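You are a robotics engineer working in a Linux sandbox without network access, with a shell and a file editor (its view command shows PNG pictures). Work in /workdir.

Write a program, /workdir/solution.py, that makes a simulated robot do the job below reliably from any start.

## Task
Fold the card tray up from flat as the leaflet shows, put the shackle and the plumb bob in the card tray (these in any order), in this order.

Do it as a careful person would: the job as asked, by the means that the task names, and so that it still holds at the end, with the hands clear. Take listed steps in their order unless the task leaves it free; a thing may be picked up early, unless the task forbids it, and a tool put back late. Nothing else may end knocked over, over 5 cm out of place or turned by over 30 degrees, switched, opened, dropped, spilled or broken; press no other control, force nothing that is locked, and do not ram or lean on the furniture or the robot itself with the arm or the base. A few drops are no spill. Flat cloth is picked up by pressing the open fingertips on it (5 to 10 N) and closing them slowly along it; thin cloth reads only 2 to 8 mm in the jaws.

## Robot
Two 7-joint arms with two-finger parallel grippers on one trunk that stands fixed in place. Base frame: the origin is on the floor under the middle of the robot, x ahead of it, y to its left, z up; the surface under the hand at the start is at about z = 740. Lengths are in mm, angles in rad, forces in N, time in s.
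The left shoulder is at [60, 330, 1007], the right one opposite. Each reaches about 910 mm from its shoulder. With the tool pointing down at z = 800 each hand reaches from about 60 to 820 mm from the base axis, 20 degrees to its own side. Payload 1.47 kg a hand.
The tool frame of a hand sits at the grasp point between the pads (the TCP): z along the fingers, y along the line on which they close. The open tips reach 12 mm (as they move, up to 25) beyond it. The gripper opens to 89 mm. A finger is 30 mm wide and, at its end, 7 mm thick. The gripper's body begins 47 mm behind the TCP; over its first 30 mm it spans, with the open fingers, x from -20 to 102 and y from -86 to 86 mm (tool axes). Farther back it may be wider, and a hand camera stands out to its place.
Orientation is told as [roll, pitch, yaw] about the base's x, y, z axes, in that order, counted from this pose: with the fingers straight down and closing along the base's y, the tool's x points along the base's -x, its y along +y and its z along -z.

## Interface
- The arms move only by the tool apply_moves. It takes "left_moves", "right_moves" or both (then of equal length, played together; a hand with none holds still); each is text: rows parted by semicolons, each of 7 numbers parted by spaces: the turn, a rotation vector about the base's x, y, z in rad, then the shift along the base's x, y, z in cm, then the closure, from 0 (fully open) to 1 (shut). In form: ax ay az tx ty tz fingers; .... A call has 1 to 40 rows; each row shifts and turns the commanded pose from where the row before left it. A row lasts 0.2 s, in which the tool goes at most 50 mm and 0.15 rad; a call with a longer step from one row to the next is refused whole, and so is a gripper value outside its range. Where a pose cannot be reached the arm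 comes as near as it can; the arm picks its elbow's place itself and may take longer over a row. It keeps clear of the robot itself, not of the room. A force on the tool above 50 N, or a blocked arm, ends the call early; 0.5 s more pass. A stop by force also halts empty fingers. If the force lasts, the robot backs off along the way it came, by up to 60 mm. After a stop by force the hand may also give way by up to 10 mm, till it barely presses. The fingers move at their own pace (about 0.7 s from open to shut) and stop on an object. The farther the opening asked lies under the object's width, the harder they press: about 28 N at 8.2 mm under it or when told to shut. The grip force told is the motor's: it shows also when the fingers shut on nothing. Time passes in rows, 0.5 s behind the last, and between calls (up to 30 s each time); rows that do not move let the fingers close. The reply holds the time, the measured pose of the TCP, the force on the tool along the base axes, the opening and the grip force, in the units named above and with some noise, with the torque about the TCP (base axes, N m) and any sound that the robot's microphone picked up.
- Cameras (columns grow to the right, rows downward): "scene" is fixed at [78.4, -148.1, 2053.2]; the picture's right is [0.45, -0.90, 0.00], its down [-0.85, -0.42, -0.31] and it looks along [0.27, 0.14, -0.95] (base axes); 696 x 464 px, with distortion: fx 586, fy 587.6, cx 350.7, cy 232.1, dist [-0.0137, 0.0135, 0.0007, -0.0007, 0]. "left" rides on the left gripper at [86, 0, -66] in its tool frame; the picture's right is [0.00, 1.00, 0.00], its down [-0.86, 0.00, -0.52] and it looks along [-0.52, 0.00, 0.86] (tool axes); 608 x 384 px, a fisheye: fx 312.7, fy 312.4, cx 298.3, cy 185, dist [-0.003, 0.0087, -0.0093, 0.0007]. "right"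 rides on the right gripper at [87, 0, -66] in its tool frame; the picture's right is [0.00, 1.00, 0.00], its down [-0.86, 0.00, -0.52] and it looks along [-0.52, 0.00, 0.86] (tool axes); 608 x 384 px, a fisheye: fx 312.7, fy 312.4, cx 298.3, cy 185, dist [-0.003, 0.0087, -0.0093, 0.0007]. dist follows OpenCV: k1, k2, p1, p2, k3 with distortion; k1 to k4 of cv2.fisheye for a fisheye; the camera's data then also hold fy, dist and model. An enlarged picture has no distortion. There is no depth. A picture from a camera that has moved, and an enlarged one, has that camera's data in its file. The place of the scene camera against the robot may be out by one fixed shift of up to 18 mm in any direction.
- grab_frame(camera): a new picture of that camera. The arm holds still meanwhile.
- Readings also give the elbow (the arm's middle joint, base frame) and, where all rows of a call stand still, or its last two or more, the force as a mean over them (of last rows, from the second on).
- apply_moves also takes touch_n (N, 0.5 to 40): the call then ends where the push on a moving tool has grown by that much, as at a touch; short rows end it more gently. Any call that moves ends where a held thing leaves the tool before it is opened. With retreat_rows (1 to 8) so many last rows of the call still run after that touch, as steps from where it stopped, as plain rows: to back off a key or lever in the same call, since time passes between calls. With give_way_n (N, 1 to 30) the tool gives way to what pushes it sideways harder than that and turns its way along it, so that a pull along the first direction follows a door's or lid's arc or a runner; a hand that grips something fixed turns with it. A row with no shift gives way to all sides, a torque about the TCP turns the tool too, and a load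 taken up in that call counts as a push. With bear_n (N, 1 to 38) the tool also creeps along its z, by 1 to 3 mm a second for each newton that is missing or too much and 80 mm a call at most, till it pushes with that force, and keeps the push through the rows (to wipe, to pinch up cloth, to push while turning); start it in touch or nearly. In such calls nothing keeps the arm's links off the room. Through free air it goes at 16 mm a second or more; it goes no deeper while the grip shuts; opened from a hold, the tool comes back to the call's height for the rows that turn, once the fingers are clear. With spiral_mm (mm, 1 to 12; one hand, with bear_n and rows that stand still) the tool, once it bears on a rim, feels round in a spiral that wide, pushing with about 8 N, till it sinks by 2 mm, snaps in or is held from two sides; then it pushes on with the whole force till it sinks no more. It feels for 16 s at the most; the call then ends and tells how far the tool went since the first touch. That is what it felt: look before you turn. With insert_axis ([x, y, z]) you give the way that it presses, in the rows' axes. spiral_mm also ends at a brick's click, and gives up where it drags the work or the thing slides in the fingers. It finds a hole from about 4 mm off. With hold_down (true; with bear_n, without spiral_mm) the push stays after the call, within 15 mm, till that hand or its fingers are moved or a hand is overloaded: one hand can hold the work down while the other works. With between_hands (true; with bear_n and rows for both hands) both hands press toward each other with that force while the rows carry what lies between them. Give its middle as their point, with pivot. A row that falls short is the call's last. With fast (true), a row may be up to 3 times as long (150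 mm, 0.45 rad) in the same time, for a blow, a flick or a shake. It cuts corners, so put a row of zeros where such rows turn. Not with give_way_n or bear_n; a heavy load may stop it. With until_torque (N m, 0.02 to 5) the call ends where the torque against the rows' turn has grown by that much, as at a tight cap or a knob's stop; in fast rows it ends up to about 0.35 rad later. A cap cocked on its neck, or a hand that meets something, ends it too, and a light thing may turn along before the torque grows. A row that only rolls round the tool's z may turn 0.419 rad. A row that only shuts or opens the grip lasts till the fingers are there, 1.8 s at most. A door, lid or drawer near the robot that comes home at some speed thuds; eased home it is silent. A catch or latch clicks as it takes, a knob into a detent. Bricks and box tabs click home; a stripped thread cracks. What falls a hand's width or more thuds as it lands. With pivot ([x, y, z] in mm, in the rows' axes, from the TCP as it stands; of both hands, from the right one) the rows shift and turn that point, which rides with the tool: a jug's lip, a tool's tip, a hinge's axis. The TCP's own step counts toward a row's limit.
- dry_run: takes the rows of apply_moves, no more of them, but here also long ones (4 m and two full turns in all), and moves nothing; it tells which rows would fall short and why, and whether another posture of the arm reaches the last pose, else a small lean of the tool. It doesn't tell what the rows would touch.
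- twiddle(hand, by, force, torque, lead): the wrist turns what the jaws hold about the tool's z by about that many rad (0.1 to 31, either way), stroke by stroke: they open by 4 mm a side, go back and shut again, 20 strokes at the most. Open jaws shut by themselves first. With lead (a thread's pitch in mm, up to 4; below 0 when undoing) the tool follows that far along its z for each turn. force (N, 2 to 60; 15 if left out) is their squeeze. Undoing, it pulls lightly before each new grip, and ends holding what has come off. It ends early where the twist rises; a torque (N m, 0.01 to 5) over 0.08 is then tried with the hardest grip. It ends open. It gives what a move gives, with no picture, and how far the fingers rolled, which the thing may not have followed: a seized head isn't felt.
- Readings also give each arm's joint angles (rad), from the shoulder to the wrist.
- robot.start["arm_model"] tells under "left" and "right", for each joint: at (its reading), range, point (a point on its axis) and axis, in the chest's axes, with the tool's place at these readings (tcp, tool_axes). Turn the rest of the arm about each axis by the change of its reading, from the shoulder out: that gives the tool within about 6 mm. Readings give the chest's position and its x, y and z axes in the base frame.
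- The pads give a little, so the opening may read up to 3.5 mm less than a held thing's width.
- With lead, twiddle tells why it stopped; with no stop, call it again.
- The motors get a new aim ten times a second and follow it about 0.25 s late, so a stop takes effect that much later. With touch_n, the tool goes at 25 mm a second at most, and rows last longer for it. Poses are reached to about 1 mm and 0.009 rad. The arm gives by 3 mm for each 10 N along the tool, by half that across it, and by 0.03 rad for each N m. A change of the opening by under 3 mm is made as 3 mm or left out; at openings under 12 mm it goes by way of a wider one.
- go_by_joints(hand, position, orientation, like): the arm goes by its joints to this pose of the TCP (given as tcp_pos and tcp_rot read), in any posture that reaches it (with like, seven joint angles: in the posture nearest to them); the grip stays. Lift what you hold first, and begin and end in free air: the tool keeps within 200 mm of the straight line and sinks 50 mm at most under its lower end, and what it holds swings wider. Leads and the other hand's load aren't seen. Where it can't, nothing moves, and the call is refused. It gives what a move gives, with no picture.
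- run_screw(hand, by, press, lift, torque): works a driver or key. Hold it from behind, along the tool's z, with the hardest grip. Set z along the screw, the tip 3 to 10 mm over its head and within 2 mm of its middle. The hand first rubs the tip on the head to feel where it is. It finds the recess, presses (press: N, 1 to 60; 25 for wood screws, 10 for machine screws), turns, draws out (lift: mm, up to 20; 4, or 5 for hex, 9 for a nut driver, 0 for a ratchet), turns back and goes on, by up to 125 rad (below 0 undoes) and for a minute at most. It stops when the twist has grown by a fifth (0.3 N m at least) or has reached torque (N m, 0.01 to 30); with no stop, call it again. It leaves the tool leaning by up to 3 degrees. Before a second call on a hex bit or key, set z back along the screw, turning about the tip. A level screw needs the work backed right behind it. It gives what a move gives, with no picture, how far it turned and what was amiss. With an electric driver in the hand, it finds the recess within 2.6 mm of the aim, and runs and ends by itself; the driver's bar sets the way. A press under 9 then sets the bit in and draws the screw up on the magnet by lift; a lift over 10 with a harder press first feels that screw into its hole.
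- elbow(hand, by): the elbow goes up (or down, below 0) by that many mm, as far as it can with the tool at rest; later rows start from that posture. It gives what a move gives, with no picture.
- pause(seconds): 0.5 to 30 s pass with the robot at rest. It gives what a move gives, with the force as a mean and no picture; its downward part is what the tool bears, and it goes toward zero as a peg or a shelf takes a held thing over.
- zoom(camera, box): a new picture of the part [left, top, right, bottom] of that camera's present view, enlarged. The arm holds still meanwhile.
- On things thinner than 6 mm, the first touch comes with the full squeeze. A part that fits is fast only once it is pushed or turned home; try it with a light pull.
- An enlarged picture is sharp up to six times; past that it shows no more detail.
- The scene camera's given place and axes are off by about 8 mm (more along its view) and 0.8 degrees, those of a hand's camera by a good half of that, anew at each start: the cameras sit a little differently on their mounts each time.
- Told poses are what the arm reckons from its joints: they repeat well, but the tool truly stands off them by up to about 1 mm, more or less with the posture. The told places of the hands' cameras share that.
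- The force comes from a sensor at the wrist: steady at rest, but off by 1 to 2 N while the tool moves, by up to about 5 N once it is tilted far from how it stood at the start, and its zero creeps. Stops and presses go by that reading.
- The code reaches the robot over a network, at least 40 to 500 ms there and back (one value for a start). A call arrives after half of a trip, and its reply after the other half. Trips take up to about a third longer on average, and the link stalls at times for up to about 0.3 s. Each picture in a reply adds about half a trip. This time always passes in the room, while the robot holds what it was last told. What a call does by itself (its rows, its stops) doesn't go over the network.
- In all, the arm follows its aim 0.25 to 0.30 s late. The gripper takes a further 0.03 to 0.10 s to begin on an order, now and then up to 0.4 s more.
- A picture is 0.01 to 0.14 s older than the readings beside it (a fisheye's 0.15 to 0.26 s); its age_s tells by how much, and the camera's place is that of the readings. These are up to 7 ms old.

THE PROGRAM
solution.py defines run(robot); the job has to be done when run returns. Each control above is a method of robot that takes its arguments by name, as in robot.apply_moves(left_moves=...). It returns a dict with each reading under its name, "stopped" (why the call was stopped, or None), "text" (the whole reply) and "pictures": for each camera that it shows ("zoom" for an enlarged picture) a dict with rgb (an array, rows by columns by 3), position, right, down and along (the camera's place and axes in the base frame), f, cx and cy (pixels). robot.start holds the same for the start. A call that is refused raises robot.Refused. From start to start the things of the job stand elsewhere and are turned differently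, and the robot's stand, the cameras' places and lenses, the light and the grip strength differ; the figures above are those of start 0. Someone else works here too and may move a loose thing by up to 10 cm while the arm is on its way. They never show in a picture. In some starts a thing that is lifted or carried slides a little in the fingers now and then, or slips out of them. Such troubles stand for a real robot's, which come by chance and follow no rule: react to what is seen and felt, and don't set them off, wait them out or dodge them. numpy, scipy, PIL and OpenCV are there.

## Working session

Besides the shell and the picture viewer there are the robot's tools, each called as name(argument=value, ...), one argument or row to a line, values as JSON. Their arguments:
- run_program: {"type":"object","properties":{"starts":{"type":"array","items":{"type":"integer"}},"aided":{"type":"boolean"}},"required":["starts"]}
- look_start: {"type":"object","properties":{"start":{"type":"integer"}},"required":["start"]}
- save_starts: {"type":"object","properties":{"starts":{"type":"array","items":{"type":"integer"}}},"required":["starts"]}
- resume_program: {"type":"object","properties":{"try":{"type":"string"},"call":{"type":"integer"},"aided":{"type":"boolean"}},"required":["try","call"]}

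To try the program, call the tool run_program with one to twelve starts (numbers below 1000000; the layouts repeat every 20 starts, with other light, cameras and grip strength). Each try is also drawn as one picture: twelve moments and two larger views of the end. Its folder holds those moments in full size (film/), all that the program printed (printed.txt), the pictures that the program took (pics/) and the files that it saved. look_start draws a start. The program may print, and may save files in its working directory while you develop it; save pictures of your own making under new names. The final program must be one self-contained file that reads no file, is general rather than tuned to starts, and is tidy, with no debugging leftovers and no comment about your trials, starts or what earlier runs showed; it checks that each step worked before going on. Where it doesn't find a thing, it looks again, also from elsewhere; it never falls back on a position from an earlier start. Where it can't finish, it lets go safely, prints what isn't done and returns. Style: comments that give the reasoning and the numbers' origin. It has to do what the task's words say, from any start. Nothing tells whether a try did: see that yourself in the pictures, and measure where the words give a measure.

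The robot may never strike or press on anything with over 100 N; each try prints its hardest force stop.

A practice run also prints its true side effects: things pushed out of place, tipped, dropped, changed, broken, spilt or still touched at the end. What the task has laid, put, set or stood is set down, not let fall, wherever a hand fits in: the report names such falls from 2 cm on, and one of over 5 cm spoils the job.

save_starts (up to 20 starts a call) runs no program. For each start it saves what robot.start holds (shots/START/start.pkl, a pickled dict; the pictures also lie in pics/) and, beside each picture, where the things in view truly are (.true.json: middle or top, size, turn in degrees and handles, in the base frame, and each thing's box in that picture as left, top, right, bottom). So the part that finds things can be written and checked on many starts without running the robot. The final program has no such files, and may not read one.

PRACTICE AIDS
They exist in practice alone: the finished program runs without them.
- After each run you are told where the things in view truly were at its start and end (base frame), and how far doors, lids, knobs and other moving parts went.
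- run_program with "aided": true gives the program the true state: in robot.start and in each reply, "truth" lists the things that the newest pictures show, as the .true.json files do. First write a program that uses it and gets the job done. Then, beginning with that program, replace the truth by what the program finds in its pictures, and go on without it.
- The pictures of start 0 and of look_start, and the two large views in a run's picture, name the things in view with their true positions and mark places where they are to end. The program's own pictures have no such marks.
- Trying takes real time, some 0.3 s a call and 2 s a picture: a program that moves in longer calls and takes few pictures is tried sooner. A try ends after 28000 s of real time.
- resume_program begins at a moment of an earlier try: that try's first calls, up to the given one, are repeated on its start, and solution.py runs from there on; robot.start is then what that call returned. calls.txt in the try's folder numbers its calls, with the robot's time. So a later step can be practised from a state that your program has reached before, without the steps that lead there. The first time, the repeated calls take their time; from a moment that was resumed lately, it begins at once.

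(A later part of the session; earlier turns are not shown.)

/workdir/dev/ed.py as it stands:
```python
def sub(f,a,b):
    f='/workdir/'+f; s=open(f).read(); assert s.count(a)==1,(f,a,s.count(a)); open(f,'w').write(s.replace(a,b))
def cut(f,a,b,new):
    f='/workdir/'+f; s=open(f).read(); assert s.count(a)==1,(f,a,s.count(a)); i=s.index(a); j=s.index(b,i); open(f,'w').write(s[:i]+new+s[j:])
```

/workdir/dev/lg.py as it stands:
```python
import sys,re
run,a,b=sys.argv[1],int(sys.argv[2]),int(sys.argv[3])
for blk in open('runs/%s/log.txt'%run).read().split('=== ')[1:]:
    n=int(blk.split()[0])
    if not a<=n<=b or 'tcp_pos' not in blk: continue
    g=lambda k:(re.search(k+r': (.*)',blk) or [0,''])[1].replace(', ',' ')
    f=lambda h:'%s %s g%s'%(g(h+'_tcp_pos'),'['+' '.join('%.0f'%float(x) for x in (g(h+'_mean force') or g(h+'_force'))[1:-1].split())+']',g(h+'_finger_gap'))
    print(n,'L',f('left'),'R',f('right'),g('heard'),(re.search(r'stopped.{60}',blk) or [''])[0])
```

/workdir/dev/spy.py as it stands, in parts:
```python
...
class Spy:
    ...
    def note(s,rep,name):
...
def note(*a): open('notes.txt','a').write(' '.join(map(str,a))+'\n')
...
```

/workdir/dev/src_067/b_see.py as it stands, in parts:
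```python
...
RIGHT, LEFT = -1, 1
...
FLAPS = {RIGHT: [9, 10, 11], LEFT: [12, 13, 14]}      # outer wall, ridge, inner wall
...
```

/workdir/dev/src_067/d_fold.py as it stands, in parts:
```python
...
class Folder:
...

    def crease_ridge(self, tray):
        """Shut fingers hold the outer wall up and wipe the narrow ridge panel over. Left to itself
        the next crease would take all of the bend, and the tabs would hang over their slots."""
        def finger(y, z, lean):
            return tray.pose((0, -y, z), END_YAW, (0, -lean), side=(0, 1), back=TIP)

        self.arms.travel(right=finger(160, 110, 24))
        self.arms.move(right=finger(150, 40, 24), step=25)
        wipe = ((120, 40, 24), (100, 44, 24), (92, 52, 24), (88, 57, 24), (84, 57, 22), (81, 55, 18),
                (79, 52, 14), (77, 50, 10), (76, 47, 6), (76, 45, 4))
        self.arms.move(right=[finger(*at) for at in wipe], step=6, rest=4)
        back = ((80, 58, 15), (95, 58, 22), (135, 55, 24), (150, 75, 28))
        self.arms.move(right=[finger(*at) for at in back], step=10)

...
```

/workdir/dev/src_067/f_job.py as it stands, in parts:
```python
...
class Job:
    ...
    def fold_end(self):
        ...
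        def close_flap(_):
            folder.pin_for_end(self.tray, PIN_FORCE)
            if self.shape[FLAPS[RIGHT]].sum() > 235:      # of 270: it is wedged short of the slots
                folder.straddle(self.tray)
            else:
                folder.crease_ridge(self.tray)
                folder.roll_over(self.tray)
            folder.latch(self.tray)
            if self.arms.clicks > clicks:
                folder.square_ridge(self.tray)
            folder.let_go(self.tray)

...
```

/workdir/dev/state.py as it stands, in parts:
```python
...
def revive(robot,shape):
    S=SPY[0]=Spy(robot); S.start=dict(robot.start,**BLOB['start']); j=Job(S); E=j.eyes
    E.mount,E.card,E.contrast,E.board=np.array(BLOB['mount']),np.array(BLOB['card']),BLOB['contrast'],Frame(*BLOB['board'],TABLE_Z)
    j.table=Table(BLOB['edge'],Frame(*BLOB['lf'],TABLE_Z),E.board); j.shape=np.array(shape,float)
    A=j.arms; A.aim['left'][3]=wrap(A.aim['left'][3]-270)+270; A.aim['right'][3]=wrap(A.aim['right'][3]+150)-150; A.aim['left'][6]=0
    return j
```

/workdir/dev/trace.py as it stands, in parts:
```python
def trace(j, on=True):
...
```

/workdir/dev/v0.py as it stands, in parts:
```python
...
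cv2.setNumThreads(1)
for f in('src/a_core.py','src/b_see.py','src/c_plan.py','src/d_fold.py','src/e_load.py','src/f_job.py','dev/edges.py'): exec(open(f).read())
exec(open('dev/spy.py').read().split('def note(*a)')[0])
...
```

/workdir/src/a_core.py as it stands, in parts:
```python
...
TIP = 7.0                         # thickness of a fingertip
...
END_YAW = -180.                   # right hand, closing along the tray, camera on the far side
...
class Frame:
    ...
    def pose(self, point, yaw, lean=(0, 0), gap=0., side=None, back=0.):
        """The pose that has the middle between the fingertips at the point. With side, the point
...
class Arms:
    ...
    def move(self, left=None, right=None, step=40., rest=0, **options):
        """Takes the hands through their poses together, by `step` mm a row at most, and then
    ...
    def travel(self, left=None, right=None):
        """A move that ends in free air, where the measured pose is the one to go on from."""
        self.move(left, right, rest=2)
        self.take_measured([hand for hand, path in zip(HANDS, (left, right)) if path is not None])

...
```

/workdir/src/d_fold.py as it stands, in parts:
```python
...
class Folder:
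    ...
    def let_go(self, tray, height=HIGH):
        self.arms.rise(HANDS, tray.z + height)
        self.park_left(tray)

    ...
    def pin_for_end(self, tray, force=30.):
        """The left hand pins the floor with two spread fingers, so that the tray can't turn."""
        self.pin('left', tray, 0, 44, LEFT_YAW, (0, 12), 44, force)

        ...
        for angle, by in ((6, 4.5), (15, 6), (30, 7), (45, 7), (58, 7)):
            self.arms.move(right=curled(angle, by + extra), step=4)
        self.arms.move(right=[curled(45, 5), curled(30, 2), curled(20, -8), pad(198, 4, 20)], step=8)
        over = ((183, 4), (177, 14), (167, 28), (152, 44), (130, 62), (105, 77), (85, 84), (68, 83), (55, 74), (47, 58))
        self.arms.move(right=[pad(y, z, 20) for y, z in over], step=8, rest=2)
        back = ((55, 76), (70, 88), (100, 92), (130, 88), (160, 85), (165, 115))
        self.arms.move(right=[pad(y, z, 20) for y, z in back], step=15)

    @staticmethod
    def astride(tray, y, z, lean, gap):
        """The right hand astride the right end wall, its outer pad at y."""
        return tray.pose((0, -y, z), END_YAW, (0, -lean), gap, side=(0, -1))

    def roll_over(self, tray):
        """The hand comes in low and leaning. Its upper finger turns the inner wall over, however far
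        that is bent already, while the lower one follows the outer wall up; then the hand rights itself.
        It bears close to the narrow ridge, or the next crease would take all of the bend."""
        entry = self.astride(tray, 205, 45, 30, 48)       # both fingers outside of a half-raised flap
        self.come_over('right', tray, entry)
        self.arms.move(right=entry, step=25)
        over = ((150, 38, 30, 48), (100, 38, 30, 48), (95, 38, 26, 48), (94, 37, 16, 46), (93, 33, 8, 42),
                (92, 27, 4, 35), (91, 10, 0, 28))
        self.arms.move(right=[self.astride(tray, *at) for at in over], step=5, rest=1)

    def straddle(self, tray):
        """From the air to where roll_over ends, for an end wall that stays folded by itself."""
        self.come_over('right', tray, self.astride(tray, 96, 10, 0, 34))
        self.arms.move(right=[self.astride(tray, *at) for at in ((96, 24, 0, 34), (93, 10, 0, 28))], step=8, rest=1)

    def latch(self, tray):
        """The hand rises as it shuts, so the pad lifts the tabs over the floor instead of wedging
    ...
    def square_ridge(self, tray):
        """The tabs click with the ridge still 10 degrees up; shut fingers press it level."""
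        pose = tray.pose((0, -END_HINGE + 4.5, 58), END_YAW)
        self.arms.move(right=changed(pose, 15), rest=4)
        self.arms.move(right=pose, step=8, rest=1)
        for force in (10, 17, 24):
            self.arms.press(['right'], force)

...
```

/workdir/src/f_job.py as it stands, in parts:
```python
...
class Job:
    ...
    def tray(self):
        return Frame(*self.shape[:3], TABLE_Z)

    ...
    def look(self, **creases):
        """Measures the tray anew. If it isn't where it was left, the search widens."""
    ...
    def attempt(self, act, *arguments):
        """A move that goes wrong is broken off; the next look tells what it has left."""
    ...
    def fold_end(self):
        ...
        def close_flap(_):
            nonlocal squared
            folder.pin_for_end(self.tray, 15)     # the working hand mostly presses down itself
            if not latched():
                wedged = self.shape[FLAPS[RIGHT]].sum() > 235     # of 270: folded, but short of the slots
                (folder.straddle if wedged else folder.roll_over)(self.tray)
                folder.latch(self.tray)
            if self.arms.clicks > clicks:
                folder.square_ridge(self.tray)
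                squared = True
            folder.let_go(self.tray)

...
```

run_program(
  starts=[224,232,222,227,231,237],
)

```text
start 224: the program ran to its end; ended at 1096 s after 555 calls; force stops 0; side effects: none; picture: runs/081_start224/film.png
truly, at the start (base frame, mm): card tray middle [434.0, 123.0, 741.0], turned 94.0 degrees; shackle middle [490.0, -125.0, 759.0], turned 21.0 degrees; card tray inside top [430.0, 123.0, 743.0], turned 94.0 degrees; plumb bob middle [529.0, -227.0, 761.0], turned 101.0 degrees; goods board middle [509.0, -175.0, 744.0], turned 21.0 degrees; card tray front wall middle [514.0, 129.0, 741.0], turned to -0.0 degrees (shut 90.0, open 0.0); card tray right outer wall middle [426.0, 236.0, 741.0], turned to 0.0 degrees (shut 90.0, open 0.0); card tray back wall middle [354.0, 118.0, 741.0], turned to -0.0 degrees (shut 90.0, open 0.0); card tray right front ear middle [505.0, 238.0, 741.0], turned to -0.0 degrees (shut 90.0, open 0.0); card tray right wall top middle [424.0, 263.0, 741.0], turned to -0.0 degrees (shut 90.0, open 0.0); card tray right back ear middle [347.0, 227.0, 741.0], turned to -0.0 degrees (shut 90.0, open 0.0); leaflet middle [653.0, 266.0, 873.0], turned -85.0 degrees; card tray left outer wall middle [442.0, 11.0, 741.0], turned to 0.0 degrees (shut 90.0, open 0.0); card tray right inner wall middle [422.0, 290.0, 741.0], turned to -0.0 degrees (shut 90.0, open 0.0); card tray left front ear middle [521.0, 20.0, 741.0], turned to -0.0 degrees (shut 90.0, open 0.0); card tray left inner wall middle [446.0, -43.0, 741.0], turned to -0.0 degrees (shut 90.0, open 0.0)
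truly, at the end (base frame, mm): card tray middle [388.0, 140.0, 741.0], turned -97.0 degrees; shackle middle [490.0, -125.0, 759.0], turned 21.0 degrees; card tray inside top [392.0, 140.0, 743.0], turned -97.0 degrees; plumb bob middle [529.0, -227.0, 761.0], turned 101.0 degrees; card tray right inner wall middle [377.0, 46.0, 793.0], turned to 72.0 degrees (shut 90.0, open 0.0); card tray right wall top middle [375.0, 23.0, 783.0], turned to 40.2 degrees (shut 90.0, open 0.0); card tray right back ear middle [411.0, 51.0, 765.0], turned to 87.1 degrees (shut 90.0, open 0.0); card tray right outer wall middle [377.0, 38.0, 761.0], turned to 52.3 degrees (shut 90.0, open 0.0); card tray right front ear middle [346.0, 59.0, 765.0], turned to 88.1 degrees (shut 90.0, open 0.0); card tray back wall middle [445.0, 134.0, 766.0], turned to 88.9 degrees (shut 90.0, open 0.0); card tray front wall middle [332.0, 147.0, 766.0], turned to 89.2 degrees (shut 90.0, open 0.0); card tray left wall top middle [398.0, 225.0, 789.0], turned to 90.9 degrees (shut 90.0, open 0.0); card tray left back ear middle [430.0, 221.0, 765.0], turned to 89.5 degrees (shut 90.0, open 0.0); card tray left inner wall middle [397.0, 221.0, 766.0], turned to 88.3 degrees (shut 90.0, open 0.0); card tray left outer wall middle [398.0, 228.0, 766.0], turned to 89.4 degrees (shut 90.0, open 0.0); card tray left front ear middle [366.0, 228.0, 765.0], turned to 89.5 degrees (shut 90.0, open 0.0)
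truly, parts that move: card tray front wall turns from 90 (shut) to 0 (open) degrees: -0 at the start, -0.3 to 159.8 on the way, 89.2 at the end; card tray right outer wall turns from 90 (shut) to 0 (open) degrees: 0 at the start, -0.1 to 90.6 on the way, 52.3 at the end; card tray back wall turns from 90 (shut) to 0 (open) degrees: -0 at the start, -0 to 160.1 on the way, 88.9 at the end; card tray right front ear turns from 90 (shut) to 0 (open) degrees: -0 at the start, -75.7 to 158.3 on the way, 88.1 at the end; card tray right wall top turns from 90 (shut) to 0 (open) degrees: -0 at the start, -0 to 71.8 on the way, 40.2 at the end; card tray right back ear turns from 90 (shut) to 0 (open) degrees: -0 at the start, -76.7 to 156.8 on the way, 87.1 at the end; card tray left outer wall turns from 90 (shut) to 0 (open) degrees: 0 at the start, -0.1 to 90.7 on the way, 89.4 at the end; card tray right inner wall turns from 90 (shut) to 0 (open) degrees: -0 at the start, -0 to 121 on the way, 72 at the end
Not done: the tray is not folded, the shackle is not in the tray, the plumb bob is not in the tray (the tabs do not click into their slots).

start 232: the program ran to its end; ended at 773 s after 410 calls; force stops 0; side effects: none; picture: runs/081_start232/film.png
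truly, at the start (base frame, mm): card tray middle [402.0, 146.0, 741.0], turned -49.0 degrees; shackle middle [398.0, -118.0, 759.0], turned 21.0 degrees; card tray inside top [405.0, 149.0, 743.0], turned -49.0 degrees; plumb bob middle [438.0, -219.0, 761.0], turned 101.0 degrees; goods board middle [418.0, -168.0, 744.0], turned 21.0 degrees; leaflet middle [663.0, 239.0, 873.0], turned -78.0 degrees; card tray left back ear middle [390.0, 281.0, 741.0], turned to 0.0 degrees (shut 90.0, open 0.0); card tray back wall middle [463.0, 199.0, 741.0], turned to -0.0 degrees (shut 90.0, open 0.0); card tray left outer wall middle [328.0, 231.0, 741.0], turned to 0.0 degrees (shut 90.0, open 0.0); card tray right front ear middle [413.0, 12.0, 741.0], turned to -0.0 degrees (shut 90.0, open 0.0); card tray left wall top middle [310.0, 252.0, 741.0], turned to -0.0 degrees (shut 90.0, open 0.0); card tray left inner wall middle [293.0, 272.0, 741.0], turned to -0.0 degrees (shut 90.0, open 0.0); card tray right inner wall middle [511.0, 20.0, 741.0], turned to -0.0 degrees (shut 90.0, open 0.0); card tray right back ear middle [533.0, 115.0, 741.0], turned to -0.0 degrees (shut 90.0, open 0.0); card tray right wall top middle [493.0, 40.0, 741.0], turned to -0.0 degrees (shut 90.0, open 0.0); card tray right outer wall middle [475.0, 61.0, 741.0], turned to 0.0 degrees (shut 90.0, open 0.0)
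truly, at the end (base frame, mm): card tray middle [390.0, 198.0, 741.0], turned 93.0 degrees; shackle middle [392.0, 173.0, 752.0], turned -86.0 degrees; card tray inside top [386.0, 197.0, 743.0], turned 93.0 degrees; plumb bob middle [388.0, 237.0, 755.0], turned 3.0 degrees; card tray left wall top middle [395.0, 113.0, 789.0], turned to 92.4 degrees (shut 90.0, open 0.0); card tray left front ear middle [428.0, 115.0, 764.0], turned to 89.5 degrees (shut 90.0, open 0.0); card tray left outer wall middle [396.0, 109.0, 766.0], turned to 89.4 degrees (shut 90.0, open 0.0); card tray left inner wall middle [395.0, 116.0, 766.0], turned to 86.7 degrees (shut 90.0, open 0.0); card tray left back ear middle [363.0, 111.0, 764.0], turned to 89.5 degrees (shut 90.0, open 0.0); card tray front wall middle [447.0, 201.0, 766.0], turned to 89.4 degrees (shut 90.0, open 0.0); card tray back wall middle [334.0, 194.0, 766.0], turned to 89.4 degrees (shut 90.0, open 0.0); card tray right wall top middle [385.0, 283.0, 789.0], turned to 90.9 degrees (shut 90.0, open 0.0); card tray right inner wall middle [385.0, 279.0, 766.0], turned to 88.3 degrees (shut 90.0, open 0.0); card tray right front ear middle [417.0, 285.0, 764.0], turned to 89.5 degrees (shut 90.0, open 0.0); card tray right outer wall middle [385.0, 286.0, 766.0], turned to 89.4 degrees (shut 90.0, open 0.0); card tray right back ear middle [353.0, 281.0, 764.0], turned to 89.5 degrees (shut 90.0, open 0.0)
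truly, parts that move: card tray left back ear turns from 90 (shut) to 0 (open) degrees: 0 at the start, -76.6 to 157.1 on the way, 89.5 at the end; card tray back wall turns from 90 (shut) to 0 (open) degrees: -0 at the start, -0.3 to 159.9 on the way, 89.4 at the end; card tray left outer wall turns from 90 (shut) to 0 (open) degrees: 0 at the start, -0.1 to 90.7 on the way, 89.4 at the end; card tray right front ear turns from 90 (shut) to 0 (open) degrees: -0 at the start, -77.1 to 160.1 on the way, 89.5 at the end; card tray left wall top turns from 90 (shut) to 0 (open) degrees: -0 at the start, -0 to 98.3 on the way, 92.4 at the end; card tray left inner wall turns from 90 (shut) to 0 (open) degrees: -0 at the start, -0 to 110 on the way, 86.7 at the end; card tray right inner wall turns from 90 (shut) to 0 (open) degrees: -0 at the start, -0 to 110.2 on the way, 88.3 at the end; card tray right back ear turns from 90 (shut) to 0 (open) degrees: -0 at the start, -76.6 to 157 on the way, 89.5 at the end

start 222: the program ran to its end; ended at 773 s after 414 calls; force stops 0; side effects: none; picture: runs/081_start222/film.png
truly, at the start (base frame, mm): card tray middle [471.0, 99.0, 741.0], turned 80.0 degrees; shackle middle [415.0, -228.0, 759.0], turned -38.0 degrees; card tray inside top [467.0, 99.0, 743.0], turned 80.0 degrees; plumb bob middle [348.0, -315.0, 761.0], turned 42.0 degrees; card tray back wall middle [391.0, 113.0, 741.0], turned to -0.0 degrees (shut 90.0, open 0.0); card tray right outer wall middle [491.0, 209.0, 741.0], turned to 0.0 degrees (shut 90.0, open 0.0); card tray right back ear middle [413.0, 221.0, 741.0], turned to -0.0 degrees (shut 90.0, open 0.0); card tray front wall middle [550.0, 84.0, 741.0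], turned to -0.0 degrees (shut 90.0, open 0.0); card tray right wall top middle [496.0, 236.0, 741.0], turned to -0.0 degrees (shut 90.0, open 0.0); card tray right front ear middle [568.0, 192.0, 741.0], turned to -0.0 degrees (shut 90.0, open 0.0); card tray left outer wall middle [451.0, -12.0, 741.0], turned to 0.0 degrees (shut 90.0, open 0.0); card tray right inner wall middle [501.0, 263.0, 741.0], turned to -0.0 degrees (shut 90.0, open 0.0); card tray left back ear middle [373.0, 5.0, 741.0], turned to 0.0 degrees (shut 90.0, open 0.0); goods board middle [382.0, -271.0, 744.0], turned -38.0 degrees; card tray left wall top middle [446.0, -39.0, 741.0], turned to -0.0 degrees (shut 90.0, open 0.0); card tray left front ear middle [529.0, -23.0, 741.0], turned to -0.0 degrees (shut 90.0, open 0.0)
truly, at the end (base frame, mm): card tray middle [427.0, 165.0, 741.0], turned -86.0 degrees; shackle middle [429.0, 140.0, 752.0], turned -86.0 degrees; card tray inside top [431.0, 165.0, 743.0], turned -86.0 degrees; plumb bob middle [423.0, 203.0, 755.0], turned 4.0 degrees; card tray right wall top middle [433.0, 80.0, 789.0], turned to 93.0 degrees (shut 90.0, open 0.0); card tray right back ear middle [465.0, 83.0, 764.0], turned to 89.5 degrees (shut 90.0, open 0.0); card tray right outer wall middle [433.0, 77.0, 766.0], turned to 89.4 degrees (shut 90.0, open 0.0); card tray right inner wall middle [433.0, 84.0, 766.0], turned to 86.2 degrees (shut 90.0, open 0.0); card tray right front ear middle [401.0, 78.0, 764.0], turned to 89.5 degrees (shut 90.0, open 0.0); card tray back wall middle [483.0, 169.0, 766.0], turned to 89.4 degrees (shut 90.0, open 0.0); card tray front wall middle [370.0, 161.0, 766.0], turned to 89.4 degrees (shut 90.0, open 0.0); card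 tray left wall top middle [421.0, 250.0, 789.0], turned to 91.0 degrees (shut 90.0, open 0.0); card tray left inner wall middle [421.0, 246.0, 766.0], turned to 88.2 degrees (shut 90.0, open 0.0); card tray left back ear middle [453.0, 252.0, 764.0], turned to 89.5 degrees (shut 90.0, open 0.0); card tray left outer wall middle [420.0, 253.0, 766.0], turned to 89.4 degrees (shut 90.0, open 0.0); card tray left front ear middle [388.0, 248.0, 764.0], turned to 89.5 degrees (shut 90.0, open 0.0)
truly, parts that move: card tray back wall turns from 90 (shut) to 0 (open) degrees: -0 at the start, -0 to 160 on the way, 89.4 at the end; card tray right outer wall turns from 90 (shut) to 0 (open) degrees: 0 at the start, -0.1 to 90.6 on the way, 89.4 at the end; card tray right back ear turns from 90 (shut) to 0 (open) degrees: -0 at the start, -76.5 to 156.2 on the way, 89.5 at the end; card tray front wall turns from 90 (shut) to 0 (open) degrees: -0 at the start, -0 to 159.9 on the way, 89.4 at the end; card tray right wall top turns from 90 (shut) to 0 (open) degrees: -0 at the start, -0 to 99 on the way, 93 at the end; card tray right front ear turns from 90 (shut) to 0 (open) degrees: -0 at the start, -76.2 to 158.4 on the way, 89.5 at the end; card tray left outer wall turns from 90 (shut) to 0 (open) degrees: 0 at the start, -0.1 to 90.6 on the way, 89.4 at the end; card tray right inner wall turns from 90 (shut) to 0 (open) degrees: -0 at the start, -0 to 99.4 on the way, 86.2 at the end

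start 227: the program ran to its end; ended at 777 s after 419 calls; force stops 0; side effects: none; picture: runs/081_start227/film.png
truly, at the start (base frame, mm): card tray middle [437.0, 122.0, 741.0], turned 173.0 degrees; shackle middle [511.0, -230.0, 759.0], turned -51.0 degrees; card tray inside top [436.0, 118.0, 743.0], turned 173.0 degrees; plumb bob middle [427.0, -299.0, 761.0], turned 29.0 degrees; goods board middle [469.0, -264.0, 744.0], turned -51.0 degrees; card tray front wall middle [447.0, 202.0, 741.0], turned to -0.0 degrees (shut 90.0, open 0.0); card tray right front ear middle [338.0, 214.0, 741.0], turned to -0.0 degrees (shut 90.0, open 0.0); card tray right outer wall middle [325.0, 136.0, 741.0], turned to -0.0 degrees (shut 90.0, open 0.0); card tray left front ear middle [555.0, 187.0, 741.0], turned to -0.0 degrees (shut 90.0, open 0.0); card tray right wall top middle [298.0, 140.0, 741.0], turned to -0.0 degrees (shut 90.0, open 0.0); card tray back wall middle [426.0, 42.0, 741.0], turned to -0.0 degrees (shut 90.0, open 0.0); card tray left outer wall middle [548.0, 108.0, 741.0], turned to 0.0 degrees (shut 90.0, open 0.0); card tray right inner wall middle [271.0, 143.0, 741.0], turned to -0.0 degrees (shut 90.0, open 0.0); card tray right back ear middle [318.0, 57.0, 741.0], turned to -0.0 degrees (shut 90.0, open 0.0); card tray left wall top middle [575.0, 104.0, 741.0], turned to -0.0 degrees (shut 90.0, open 0.0); card tray left back ear middle [535.0, 29.0, 741.0], turned to 0.0 degrees (shut 90.0, open 0.0)
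truly, at the end (base frame, mm): card tray middle [442.0, 148.0, 741.0], turned -87.0 degrees; shackle middle [444.0, 123.0, 752.0], turned -86.0 degrees; card tray inside top [446.0, 148.0, 743.0], turned -87.0 degrees; plumb bob middle [442.0, 187.0, 755.0], turned 3.0 degrees; card tray right wall top middle [447.0, 62.0, 789.0], turned to 92.4 degrees (shut 90.0, open 0.0); card tray right back ear middle [479.0, 64.0, 764.0], turned to 89.5 degrees (shut 90.0, open 0.0); card tray right outer wall middle [447.0, 59.0, 766.0], turned to 89.4 degrees (shut 90.0, open 0.0); card tray right inner wall middle [446.0, 66.0, 766.0], turned to 86.8 degrees (shut 90.0, open 0.0); card tray right front ear middle [414.0, 61.0, 764.0], turned to 89.5 degrees (shut 90.0, open 0.0); card tray back wall middle [498.0, 151.0, 766.0], turned to 89.4 degrees (shut 90.0, open 0.0); card tray front wall middle [385.0, 144.0, 766.0], turned to 89.4 degrees (shut 90.0, open 0.0); card tray left wall top middle [437.0, 233.0, 789.0], turned to 90.8 degrees (shut 90.0, open 0.0); card tray left inner wall middle [437.0, 229.0, 766.0], turned to 88.4 degrees (shut 90.0, open 0.0); card tray left back ear middle [469.0, 234.0, 764.0], turned to 89.5 degrees (shut 90.0, open 0.0); card tray left outer wall middle [436.0, 236.0, 766.0], turned to 89.4 degrees (shut 90.0, open 0.0); card tray left front ear middle [404.0, 231.0, 764.0], turned to 89.5 degrees (shut 90.0, open 0.0)
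truly, parts that move: card tray front wall turns from 90 (shut) to 0 (open) degrees: -0 at the start, -0.1 to 160.2 on the way, 89.4 at the end; card tray right front ear turns from 90 (shut) to 0 (open) degrees: -0 at the start, -77.2 to 157.2 on the way, 89.5 at the end; card tray right outer wall turns from 90 (shut) to 0 (open) degrees: -0 at the start, -0.1 to 90.6 on the way, 89.4 at the end; card tray left front ear turns from 90 (shut) to 0 (open) degrees: -0 at the start, -77.2 to 157.8 on the way, 89.5 at the end; card tray right wall top turns from 90 (shut) to 0 (open) degrees: -0 at the start, -0 to 98.5 on the way, 92.4 at the end; card tray back wall turns from 90 (shut) to 0 (open) degrees: -0 at the start, -0 to 160.3 on the way, 89.4 at the end; card tray left outer wall turns from 90 (shut) to 0 (open) degrees: 0 at the start, -0.1 to 90.6 on the way, 89.4 at the end; card tray right inner wall turns from 90 (shut) to 0 (open) degrees: -0 at the start, -0 to 109.8 on the way, 86.8 at the end

start 231: the program ran to its end; ended at 787 s after 424 calls; force stops 0; side effects: none; picture: runs/081_start231/film.png
truly, at the start (base frame, mm): card tray middle [329.0, 248.0, 741.0], turned -115.0 degrees; shackle middle [445.0, -151.0, 759.0], turned -43.0 degrees; card tray inside top [333.0, 246.0, 743.0], turned -115.0 degrees; plumb bob middle [371.0, -232.0, 761.0], turned 37.0 degrees; card tray left back ear middle [448.0, 313.0, 741.0], turned to 0.0 degrees (shut 90.0, open 0.0); card tray left outer wall middle [377.0, 350.0, 741.0], turned to 0.0 degrees (shut 90.0, open 0.0); card tray back wall middle [403.0, 214.0, 741.0], turned to -0.0 degrees (shut 90.0, open 0.0); card tray left wall top middle [389.0, 374.0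, 741.0], turned to -0.0 degrees (shut 90.0, open 0.0); leaflet middle [637.0, 274.0, 873.0], turned -103.0 degrees; card tray left inner wall middle [400.0, 399.0, 741.0], turned to -0.0 degrees (shut 90.0, open 0.0); card tray left front ear middle [304.0, 380.0, 741.0], turned to -0.0 degrees (shut 90.0, open 0.0); card tray front wall middle [256.0, 282.0, 741.0], turned to -0.0 degrees (shut 90.0, open 0.0); card tray right back ear middle [355.0, 115.0, 741.0], turned to -0.0 degrees (shut 90.0, open 0.0); goods board middle [409.0, -191.0, 744.0], turned -43.0 degrees; card tray right outer wall middle [282.0, 146.0, 741.0], turned to 0.0 degrees (shut 90.0, open 0.0); card tray right wall top middle [270.0, 121.0, 741.0], turned to -0.0 degrees (shut 90.0, open 0.0)
truly, at the end (base frame, mm): card tray middle [305.0, 189.0, 741.0], turned 86.0 degrees; shackle middle [302.0, 165.0, 752.0], turned -94.0 degrees; card tray inside top [301.0, 189.0, 743.0], turned 86.0 degrees; plumb bob middle [307.0, 228.0, 755.0], turned -5.0 degrees; card tray left wall top middle [298.0, 104.0, 789.0], turned to 92.4 degrees (shut 90.0, open 0.0); card tray left front ear middle [330.0, 102.0, 764.0], turned to 89.5 degrees (shut 90.0, open 0.0); card tray left outer wall middle [298.0, 101.0, 766.0], turned to 89.4 degrees (shut 90.0, open 0.0); card tray left inner wall middle [299.0, 108.0, 766.0], turned to 86.7 degrees (shut 90.0, open 0.0); card tray left back ear middle [266.0, 107.0, 764.0], turned to 89.5 degrees (shut 90.0, open 0.0); card tray front wall middle [361.0, 185.0, 766.0], turned to 89.4 degrees (shut 90.0, open 0.0); card tray back wall middle [248.0, 193.0, 766.0], turned to 89.4 degrees (shut 90.0, open 0.0); card tray right wall top middle [311.0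, 274.0, 789.0], turned to 90.7 degrees (shut 90.0, open 0.0); card tray right inner wall middle [311.0, 270.0, 766.0], turned to 88.4 degrees (shut 90.0, open 0.0); card tray right front ear middle [344.0, 271.0, 764.0], turned to 89.5 degrees (shut 90.0, open 0.0); card tray right outer wall middle [312.0, 277.0, 766.0], turned to 89.4 degrees (shut 90.0, open 0.0); card tray right back ear middle [279.0, 276.0, 764.0], turned to 89.5 degrees (shut 90.0, open 0.0)
truly, parts that move: card tray left back ear turns from 90 (shut) to 0 (open) degrees: 0 at the start, -76.2 to 158.9 on the way, 89.5 at the end; card tray left outer wall turns from 90 (shut) to 0 (open) degrees: 0 at the start, -0.1 to 90.7 on the way, 89.4 at the end; card tray back wall turns from 90 (shut) to 0 (open) degrees: -0 at the start, -0 to 159.9 on the way, 89.4 at the end; card tray left wall top turns from 90 (shut) to 0 (open) degrees: -0 at the start, -0 to 93.6 on the way, 92.4 at the end; card tray left inner wall turns from 90 (shut) to 0 (open) degrees: -0 at the start, -0 to 110.1 on the way, 86.7 at the end; card tray left front ear turns from 90 (shut) to 0 (open) degrees: -0 at the start, -76.3 to 157.2 on the way, 89.5 at the end; card tray front wall turns from 90 (shut) to 0 (open) degrees: -0 at the start, -0 to 159.9 on the way, 89.4 at the end; card tray right back ear turns from 90 (shut) to 0 (open) degrees: -0 at the start, -76.2 to 159.1 on the way, 89.5 at the end

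start 237: the program ran to its end; ended at 811 s after 430 calls; force stops 0; side effects: none; picture: runs/081_start237/film.png
truly, at the start (base frame, mm): card tray middle [453.0, 83.0, 741.0], turned -133.0 degrees; shackle middle [499.0, -233.0, 759.0], turned -125.0 degrees; card tray inside top [456.0, 80.0, 743.0], turned -133.0 degrees; plumb bob middle [409.0, -171.0, 761.0], turned -45.0 degrees; card tray front wall middle [394.0, 138.0, 741.0], turned to -0.0 degrees (shut 90.0, open 0.0); card tray left outer wall middle [530.0, 165.0, 741.0], turned to 0.0 degrees (shut 90.0, open 0.0); card tray left front ear middle [470.0, 217.0, 741.0], turned to -0.0 degrees (shut 90.0, open 0.0); card tray back wall middle [512.0, 28.0, 741.0], turned to -0.0 degrees (shut 90.0, open 0.0); card tray left wall top middle [548.0, 185.0, 741.0], turned to -0.0 degrees (shut 90.0, open 0.0); card tray right outer wall middle [376.0, 0.0, 741.0], turned to 0.0 degrees (shut 90.0, open 0.0); card tray left back ear middle [586.0, 109.0, 741.0], turned to 0.0 degrees (shut 90.0, open 0.0); card tray right front ear middle [321.0, 57.0, 741.0], turned to -0.0 degrees (shut 90.0, open 0.0); card tray left inner wall middle [567.0, 205.0, 741.0], turned to -0.0 degrees (shut 90.0, open 0.0); card tray right wall top middle [358.0, -20.0, 741.0], turned to -0.0 degrees (shut 90.0, open 0.0); card tray right back ear middle [437.0, -51.0, 741.0], turned to -0.0 degrees (shut 90.0, open 0.0); goods board middle [455.0, -202.0, 744.0], turned -125.0 degrees
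truly, at the end (base frame, mm): card tray middle [415.0, 147.0, 741.0], turned 93.0 degrees; shackle middle [414.0, 164.0, 752.0], turned -86.0 degrees; card tray inside top [411.0, 146.0, 743.0], turned 93.0 degrees; plumb bob middle [424.0, 109.0, 755.0], turned -176.0 degrees; card tray left wall top middle [420.0, 62.0, 789.0], turned to 92.4 degrees (shut 90.0, open 0.0); card tray left front ear middle [452.0, 64.0, 764.0], turned to 89.5 degrees (shut 90.0, open 0.0); card tray left outer wall middle [420.0, 58.0, 766.0], turned to 89.4 degrees (shut 90.0, open 0.0); card tray left inner wall middle [420.0, 65.0, 766.0], turned to 86.8 degrees (shut 90.0, open 0.0); card tray left back ear middle [388.0, 60.0, 764.0], turned to 89.5 degrees (shut 90.0, open 0.0); card tray front wall middle [472.0, 150.0, 766.0], turned to 89.4 degrees (shut 90.0, open 0.0); card tray back wall middle [358.0, 143.0, 766.0], turned to 89.4 degrees (shut 90.0, open 0.0); card tray right wall top middle [410.0, 232.0, 789.0], turned to 90.2 degrees (shut 90.0, open 0.0); card tray right inner wall middle [410.0, 228.0, 766.0], turned to 88.9 degrees (shut 90.0, open 0.0); card tray right front ear middle [442.0, 234.0, 764.0], turned to 89.5 degrees (shut 90.0, open 0.0); card tray right outer wall middle [410.0, 235.0, 766.0], turned to 89.4 degrees (shut 90.0, open 0.0); card tray right back ear middle [378.0, 230.0, 764.0], turned to 89.5 degrees (shut 90.0, open 0.0)
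truly, parts that move: card tray front wall turns from 90 (shut) to 0 (open) degrees: -0 at the start, -0 to 159.9 on the way, 89.4 at the end; card tray left outer wall turns from 90 (shut) to 0 (open) degrees: 0 at the start, -0.1 to 90.6 on the way, 89.4 at the end; card tray left front ear turns from 90 (shut) to 0 (open) degrees: -0 at the start, -76.2 to 155.8 on the way, 89.5 at the end; card tray back wall turns from 90 (shut) to 0 (open) degrees: -0 at the start, -0 to 160 on the way, 89.4 at the end; card tray left wall top turns from 90 (shut) to 0 (open) degrees: -0 at the start, -0 to 98.5 on the way, 92.4 at the end; card tray right outer wall turns from 90 (shut) to 0 (open) degrees: 0 at the start, -0.1 to 90.6 on the way, 89.4 at the end; card tray left back ear turns from 90 (shut) to 0 (open) degrees: 0 at the start, -77 to 157.4 on the way, 89.5 at the end; card tray right front ear turns from 90 (shut) to 0 (open) degrees: -0 at the start, -76.2 to 158.3 on the way, 89.5 at the end
Broken off: stopped in row 5 (right hand): the held thing left the tool; the commanded pose is now the measured one
```

```bash
cd /workdir && cat runs/081_start224/notes.txt | cut -c1-140; cat runs/081_start237/notes.txt | tail -22 | cut -c1-140
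```

```text
43 look @434,125,4 W0,0 E0,0 F0,0,0 elb-358
survey edge 242 lf 568,148,5 board 512,-179,20 mount [-2.1 -2.   3.4  0.6  0.   0.5] card 9,-12,-37,503
   slide 1 434,125,4 380,150,4
62 look @388,152,6 W0,0 E0,0 F0,0,0 
91 look @386,154,6 W0,20 E0,0 F0,0,0 
111 look @387,156,5 W15,21 E0,0 F0,0,0 
133 look @387,156,5 W95,21 E-43,0 F0,0,0 
154 look @389,156,5 W95,95 E-43,-43 F0,0,0 
169 look @395,150,-0 W95,95 E-43,-43 F0,0,0 
194 look @395,150,0 W95,95 E89,88 F0,0,0 
229 look @395,150,0 W89,89 E89,88 F44,10,36 
265 look @396,149,0 W89,89 E89,88 F90,73,83 
281 look @394,152,-0 W89,89 E-43,-43 F0,0,0 
306 look @394,151,-0 W89,89 E89,90 F0,0,0 
341 look @394,151,-0 W89,89 E89,90 F44,7,39 
380 look @394,150,-1 W89,89 E89,90 F54,46,35 
415 look @392,148,-2 W89,89 E89,90 F54,50,60 
449 look @391,145,-4 W89,89 E89,90 F54,50,60 
483 look @391,144,-5 W89,89 E89,90 F54,49,60 
518 look @389,142,-6 W89,89 E89,90 F54,49,61 elb-336
554 look @388,140,-7 W89,89 E89,90 F54,46,64 elb-340
end 555 1095.7
   369 shackle r110 z749 502,-229,325 q0.85
382 look @414,147,3 W89,89 E86,88 F89,91,88 
   382 shackle r70 z743 369,201,312 q0.00
   382 plumb bob r70 z743 363,192,320 q0.00
   385 plumb bob r170 z749 413,-175,316 q0.69
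   389 plumb bob r110 z749 415,-177,315 q0.72
   m1 414,147,4 q0.69 1s
   395 plumb bob r20 z825 408,110,183 q0.78
   lower 1.0 gap 27.6
406 look @414,147,3 W89,89 E86,88 F89,91,88 
   406 shackle r70 z743 413,131,105 q0.27
   406 plumb bob r70 z743 415,108,183 q0.80
   409 shackle r170 z749 495,-224,323 q0.83
   413 shackle r110 z749 494,-224,322 q0.85
   m1 414,146,3 q0.57 1s
   419 shackle r20 z825 413,168,4 q0.75
   lower 0.4 gap 43.2
   m2 414,147,3 q0.60 1s
430 look @414,147,3 W89,89 E86,88 F89,91,88 elb-377
   430 shackle r70 z743 414,169,4 q0.84
   430 plumb bob r70 z743 415,109,183 q0.85
end 430 810.7
```

```bash
cd /workdir && python3 dev/lg.py 081_start224 342 412 | sed 's/^\([0-9]*\) L \[[^]]*\]/\1/' | cut -c1-150; echo; python3 dev/lg.py 081_start224 232 256 | sed 's/^\([0-9]*\) L \[[^]]*\]/\1/' | cut -c1-150
```

```text
342 [0 0 -0] g44.5 R [427.0 51.3 933.9] [-1 0 -0] g88.7  
343 [0 0 1] g44.5 R [427.0 51.1 933.9] [-1 0 -0] g88.7  
344 [-3 0 12] g45.5 R [426.8 51.1 934.0] [-1 0 -0] g88.7  
345 [-4 0 15] g45.5 R [392.4 -44.6 877.8] [-0 0 0] g48.1  
346 [-3 -0 15] g45.5 R [392.3 -44.6 816.3] [-1 0 0] g48.1  
347 [-1 0 4] g43.9 R [391.8 74.3 775.8] [-1 0 0] g28.4  stopped in row 36 (right hand): the held thing left the tool; the c
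348 [-3 0 10] g44.8 R [391.8 74.4 775.9] [-0 -0 -0] g28.4  
349 [-2 0 13] g44.8 R [391.8 74.4 775.9] [-0 -0 -0] g28.4  
350 [-2 0 13] g44.8 R [393.1 74.6 775.3] [-2 0 0] g28.4  
351 [-2 0 13] g44.8 R [393.6 73.0 776.1] [-0 -0 -1] g24.8  
352 [-2 0 13] g44.8 R [393.9 71.2 778.8] [-1 0 -1] g21.6  
353 [-2 0 13] g44.8 R [393.5 69.1 782.7] [-1 0 -2] g17.3  
354 [-2 0 13] g43.9 R [394.1 67.2 786.4] [-1 1 -2] g13.1  stopped in row 5 (right hand): the held thing left the tool; the co
355 [-3 0 10] g44.8 R [393.9 67.2 786.3] [1 0 -1] g12.8  
356 [-3 0 15] g45.2 R [393.9 67.2 786.3] [1 0 -0] g12.8  
357 [-3 0 15] g45.2 R [393.1 67.2 787.4] [1 1 -1] g12.8  
358 [-3 -0 15] g45.2 R [392.7 66.0 791.2] [-1 2 -1] g10.1  
359 [-3 -1 15] g45.2 R [392.8 65.5 791.3] [0 5 -3] g9.2  
360 [-2 -1 14] g45.2 R [393.5 65.4 789.0] [-6 -2 14] g9.2  
361 [-2 -1 15] g45.2 R [394.4 65.5 786.3] [-4 -2 15] g9.2  
362 [-2 -1 15] g45.2 R [395.4 65.1 782.5] [-4 -3 15] g9.2  
363 [-2 -0 15] g45.2 R [395.8 65.2 779.7] [-3 -2 15] g9.2  
364 [-2 -0 15] g45.2 R [396.3 65.3 776.7] [-2 -3 15] g9.2  
365 [-2 -0 15] g45.2 R [396.6 65.2 773.5] [-2 -2 15] g9.2  
366 [-2 -0 15] g45.2 R [396.5 65.1 770.8] [-1 -2 16] g9.2  
367 [-4 -2 17] g45.5 R [393.5 64.8 776.9] [1 6 -6] g10.1  
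368 [-3 -2 15] g45.2 R [393.8 64.7 775.5] [-0 1 0] g33.7  
369 [-3 -2 15] g45.2 R [393.3 63.5 840.2] [-1 -0 -0] g33.7  
370 [-2 0 5] g44.5 R [393.5 63.7 840.0] [-1 0 -0] g33.7  
371 [0 0 -0] g43.9 R [393.6 63.9 859.4] [-0 0 -0] g33.7  stopped in row 3 (left hand): the held thing left the tool; the com
372 [-0 0 1] g43.9 R [393.2 62.7 890.3] [-1 -0 -0] g33.7  
373 [-0 1 0] g0.0 R [393.0 63.0 890.0] [-1 0 0] g33.7  
374 [-0 -0 0] g0.0 R [393.0 63.1 890.0] [-1 0 0] g88.7  
375 [0 0 0] g0.0 R [343.3 151.4 969.5] [-0 0 0] g88.7  
376 [0 -0 -0] g0.0 R [343.1 151.2 969.5] [-0 0 -0] g88.7  
378 [-0 0 0] g0.0 R [426.8 51.2 933.4] [-1 0 -0] g88.7  
379 [-0 0 0] g0.0 R [426.7 51.3 933.5] [-1 0 -0] g88.7  
381 [0 -0 0] g43.6 R [426.6 51.4 933.5] [-1 0 -0] g88.7  
382 [-0 -0 1] g43.6 R [426.7 51.3 933.5] [-0 0 0] g88.7  
383 [-3 0 10] g45.2 R [426.4 51.3 933.6] [-1 0 0] g88.7  
384 [-4 0 18] g45.2 R [426.4 51.3 933.6] [-0 0 0] g88.7  
385 [-2 0 15] g44.5 R [426.4 51.3 933.6] [-0 0 0] g88.7  
386 [-2 0 14] g44.5 R [389.9 -45.8 877.8] [-0 0 0] g48.4  
387 [-2 -0 15] g44.8 R [389.8 -45.5 817.3] [-0 0 0] g48.4  
388 [-2 0 14] g44.5 R [392.1 72.5 775.2] [-1 0 1] g26.8  
389 [-2 0 14] g44.5 R [392.0 71.6 776.0] [-0 0 -1] g25.2  
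390 [-2 0 14] g44.5 R [392.4 69.4 779.6] [-0 -1 -1] g20.9  
391 [-2 0 14] g44.5 R [392.4 67.5 783.1] [-1 1 -1] g17.3  
392 [-2 0 14] g44.5 R [392.0 65.6 787.3] [1 2 -1] g12.8  
393 [-2 -0 15] g44.8 R [392.0 64.4 789.7] [-0 4 -4] g9.2  
394 [-2 -1 15] g44.8 R [391.8 64.3 790.9] [0 6 -5] g9.2  
395 [-2 -1 14] g44.5 R [391.9 63.3 787.2] [-5 0 10] g9.2  
396 [-1 -1 14] g44.5 R [393.0 63.3 784.6] [-4 -2 13] g9.2  
397 [-2 -1 14] g44.5 R [393.7 63.1 781.2] [-3 -2 13] g9.2  
398 [-2 -1 14] g44.5 R [394.3 63.3 778.2] [-3 -3 14] g9.2  
399 [-2 -1 14] g44.5 R [394.6 63.1 776.0] [-2 -2 14] g9.2  
400 [-2 -1 14] g44.5 R [394.9 63.2 773.1] [-2 -2 14] g9.2  
401 [-2 -1 14] g44.5 R [395.1 63.1 769.7] [-1 -2 14] g9.2  
402 [-3 -2 16] g44.8 R [392.2 63.1 777.0] [2 7 -7] g10.4  
403 [-2 -2 14] g44.5 R [392.1 62.7 776.0] [-0 1 0] g34.0  
404 [-2 -2 14] g44.5 R [392.9 61.1 840.2] [-1 0 -0] g33.7  
405 [-3 1 13] g44.5 R [392.9 61.3 840.0] [-1 0 -0] g33.7  
406 [0 -0 1] g43.6 R [392.5 61.0 864.7] [-0 0 -0] g33.7  stopped in row 3 (left hand): the held thing left the tool; the com
407 [-0 -0 1] g43.6 R [392.5 61.0 889.9] [-0 0 -0] g33.7  
408 [-0 1 0] g0.0 R [392.6 61.0 889.8] [-0 0 -0] g33.7  
409 [0 0 0] g0.0 R [392.5 61.0 889.8] [-0 0 -0] g88.7  
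410 [-0 0 0] g0.0 R [343.9 149.7 969.6] [-0 0 -0] g88.7  
411 [-0 -0 0] g0.0 R [342.8 150.4 969.0] [-1 0 -0] g88.7  

232 [-2 1 10] g45.5 R [427.1 49.4 933.9] [-1 0 -0] g88.7  
233 [-3 0 18] g45.5 R [427.1 49.4 933.9] [-1 0 -0] g88.7  
234 [-3 1 18] g45.5 R [396.3 -46.0 877.2] [-1 0 -0] g47.5  
235 [-3 0 17] g45.5 R [397.7 -46.1 817.8] [-1 0 0] g47.5  
236 [-3 0 17] g45.5 R [397.4 72.9 776.1] [-0 2 2] g28.1  
237 [-3 0 17] g45.5 R [397.4 72.1 776.4] [-1 2 -0] g25.6  
238 [-3 -0 18] g46.1 R [397.4 70.5 778.0] [0 5 -1] g23.6  
239 [-3 -1 19] g46.1 R [397.5 68.4 781.8] [1 5 -4] g19.6  
240 [-4 -2 21] g46.1 R [397.6 66.2 785.6] [1 5 -4] g15.1  
241 [-4 -2 21] g46.4 R [397.4 64.7 789.5] [2 6 -5] g10.8  
242 [-4 -3 21] g46.4 R [397.0 64.2 789.5] [1 9 -7] g10.8  
243 [-3 -3 18] g45.5 R [397.0 62.1 780.2] [-1 4 -3] g9.5  
244 [-3 -3 17] g45.5 R [397.1 62.1 780.2] [-4 1 5] g9.5  
245 [-2 -3 17] g45.5 R [397.6 62.2 779.0] [-6 -1 11] g9.5  
246 [-3 -3 17] g45.5 R [398.4 62.3 776.8] [-5 -2 12] g9.5 click click 
247 [-3 -3 18] g45.5 R [397.8 62.2 777.6] [1 5 -4] g9.5  
248 [-3 -3 18] g45.5 R [397.7 62.1 777.1] [-1 0 -0] g33.7  
249 [-3 -3 18] g45.5 R [397.6 61.5 839.9] [-1 0 0] g33.7  
250 [-3 -3 18] g45.5 R [395.6 65.4 837.9] [-1 -0 -0] g0.0  
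251 [-3 -3 18] g45.5 R [395.9 65.0 822.4] [-1 0 0] g0.0  
252 [-3 -3 17] g45.5 R [396.0 66.1 816.2] [-2 -1 5] g0.0  
253 [-2 -3 17] g45.5 R [395.9 66.3 815.5] [-5 -4 15] g0.0  
254 [-2 -3 17] g45.5 R [396.0 66.6 814.7] [-7 -7 22] g0.0  
255 [-2 0 12] g45.2 R [396.1 66.7 814.7] [-8 -7 24] g0.0  
256 [-0 -0 0] g44.5 R [395.7 65.6 833.2] [-0 0 -0] g0.0  stopped in row 3 (left hand): the held thing left the tool; the com
```

```bash
cd /workdir && python3 - <<'E'
exec(open('dev/ed.py').read())
old=open('dev/src_067/d_fold.py').read()
wipe=old[old.index('    def crease_ridge(self, tray):'):old.index('    @staticmethod\n    def astride')]
sub('src/d_fold.py','    @staticmethod\n    def astride',wipe+'    @staticmethod\n    def astride')
cut('src/d_fold.py','    def roll_over(self, tray):','    def straddle(self, tray):','''    def roll_over(self, tray):
        """The hand comes in low and leaning. Its upper finger turns the inner wall over, however far
        that is bent already, while the lower one follows the outer wall up; then the hand rights itself."""
        self.arms.move(right=self.astride(tray, 175, 55, 30, 48), rest=2)
        over = ((150, 38, 30, 48), (100, 38, 30, 48), (95, 38, 26, 48), (94, 37, 16, 46), (93, 33, 8, 42),
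                (92, 27, 4, 35), (91, 10, 0, 28))
        self.arms.move(right=[self.astride(tray, *at) for at in over], step=5, rest=1)

''')
sub('src/f_job.py','''                wedged = self.shape[FLAPS[RIGHT]].sum() > 235     # of 270: folded, but short of the slots
                (folder.straddle if wedged else folder.roll_over)(self.tray)
''','''                if self.shape[FLAPS[RIGHT]].sum() > 235:      # of 270: it is wedged short of the slots
                    folder.straddle(self.tray)
                else:
                    folder.crease_ridge(self.tray)
                    folder.roll_over(self.tray)
''')
E
cat > dev/r6.py <<'E'

def wipe2(F,tray):
    def finger(y, z, lean): return tray.pose((0, -y, z), END_YAW, (0, -lean), side=(0, 1), back=TIP)
    A=F.arms
    A.travel(right=finger(160, 110, 24)); A.move(right=finger(150, WIPE[0][1], 24), step=25)
    for at in WIPE: A.move(right=finger(*at), step=6)
    A.move(right=[finger(*at) for at in ((80, 58, 15), (95, 58, 22), (135, 55, 24), (150, 75, 28))], step=10)
def run(robot):
    j=revive(robot,SHAPE); trace(j); F=j.folder
    def close():
        F.pin_for_end(j.tray, PIN); note('ridge'); wipe2(F,j.tray) if WIPE else F.crease_ridge(j.tray); note('roll'); F.roll_over(j.tray); note('latch'); F.latch(j.tray)
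        if j.arms.clicks: note('square'); F.square_ridge(j.tray)
        F.let_go(j.tray)
    j.attempt(close); j.look(flap=True)
E
cat > nt <<'E'
#!/bin/bash
d=$(ls -d /workdir/runs/* | tail -1); sed -n '/^ridge/,/^square/p;$p' $d/notes.txt | sed 's/| L[^|]*|/|/; s/W 89,89 //' | cut -c1-110 | head -${1:-45}
E
chmod +x nt
cat > dev/shape.py <<'E'
SHAPE=[393.8,151,-0.2,89,89,88,88,88,88,44,7,39,89,91,88]; PIN=15; WIPE=None
E
grep -n "^341\|^380" runs/081_start224/calls.txt
```

```text
341:341 694.1 s grab_frame
380:380 766.4 s grab_frame
```

save_starts(
  starts=[224],
)

```text
shots/224: start.pkl, pics/000_scene.true.json, pics/000_right.true.json, pics/000_left.true.json
```

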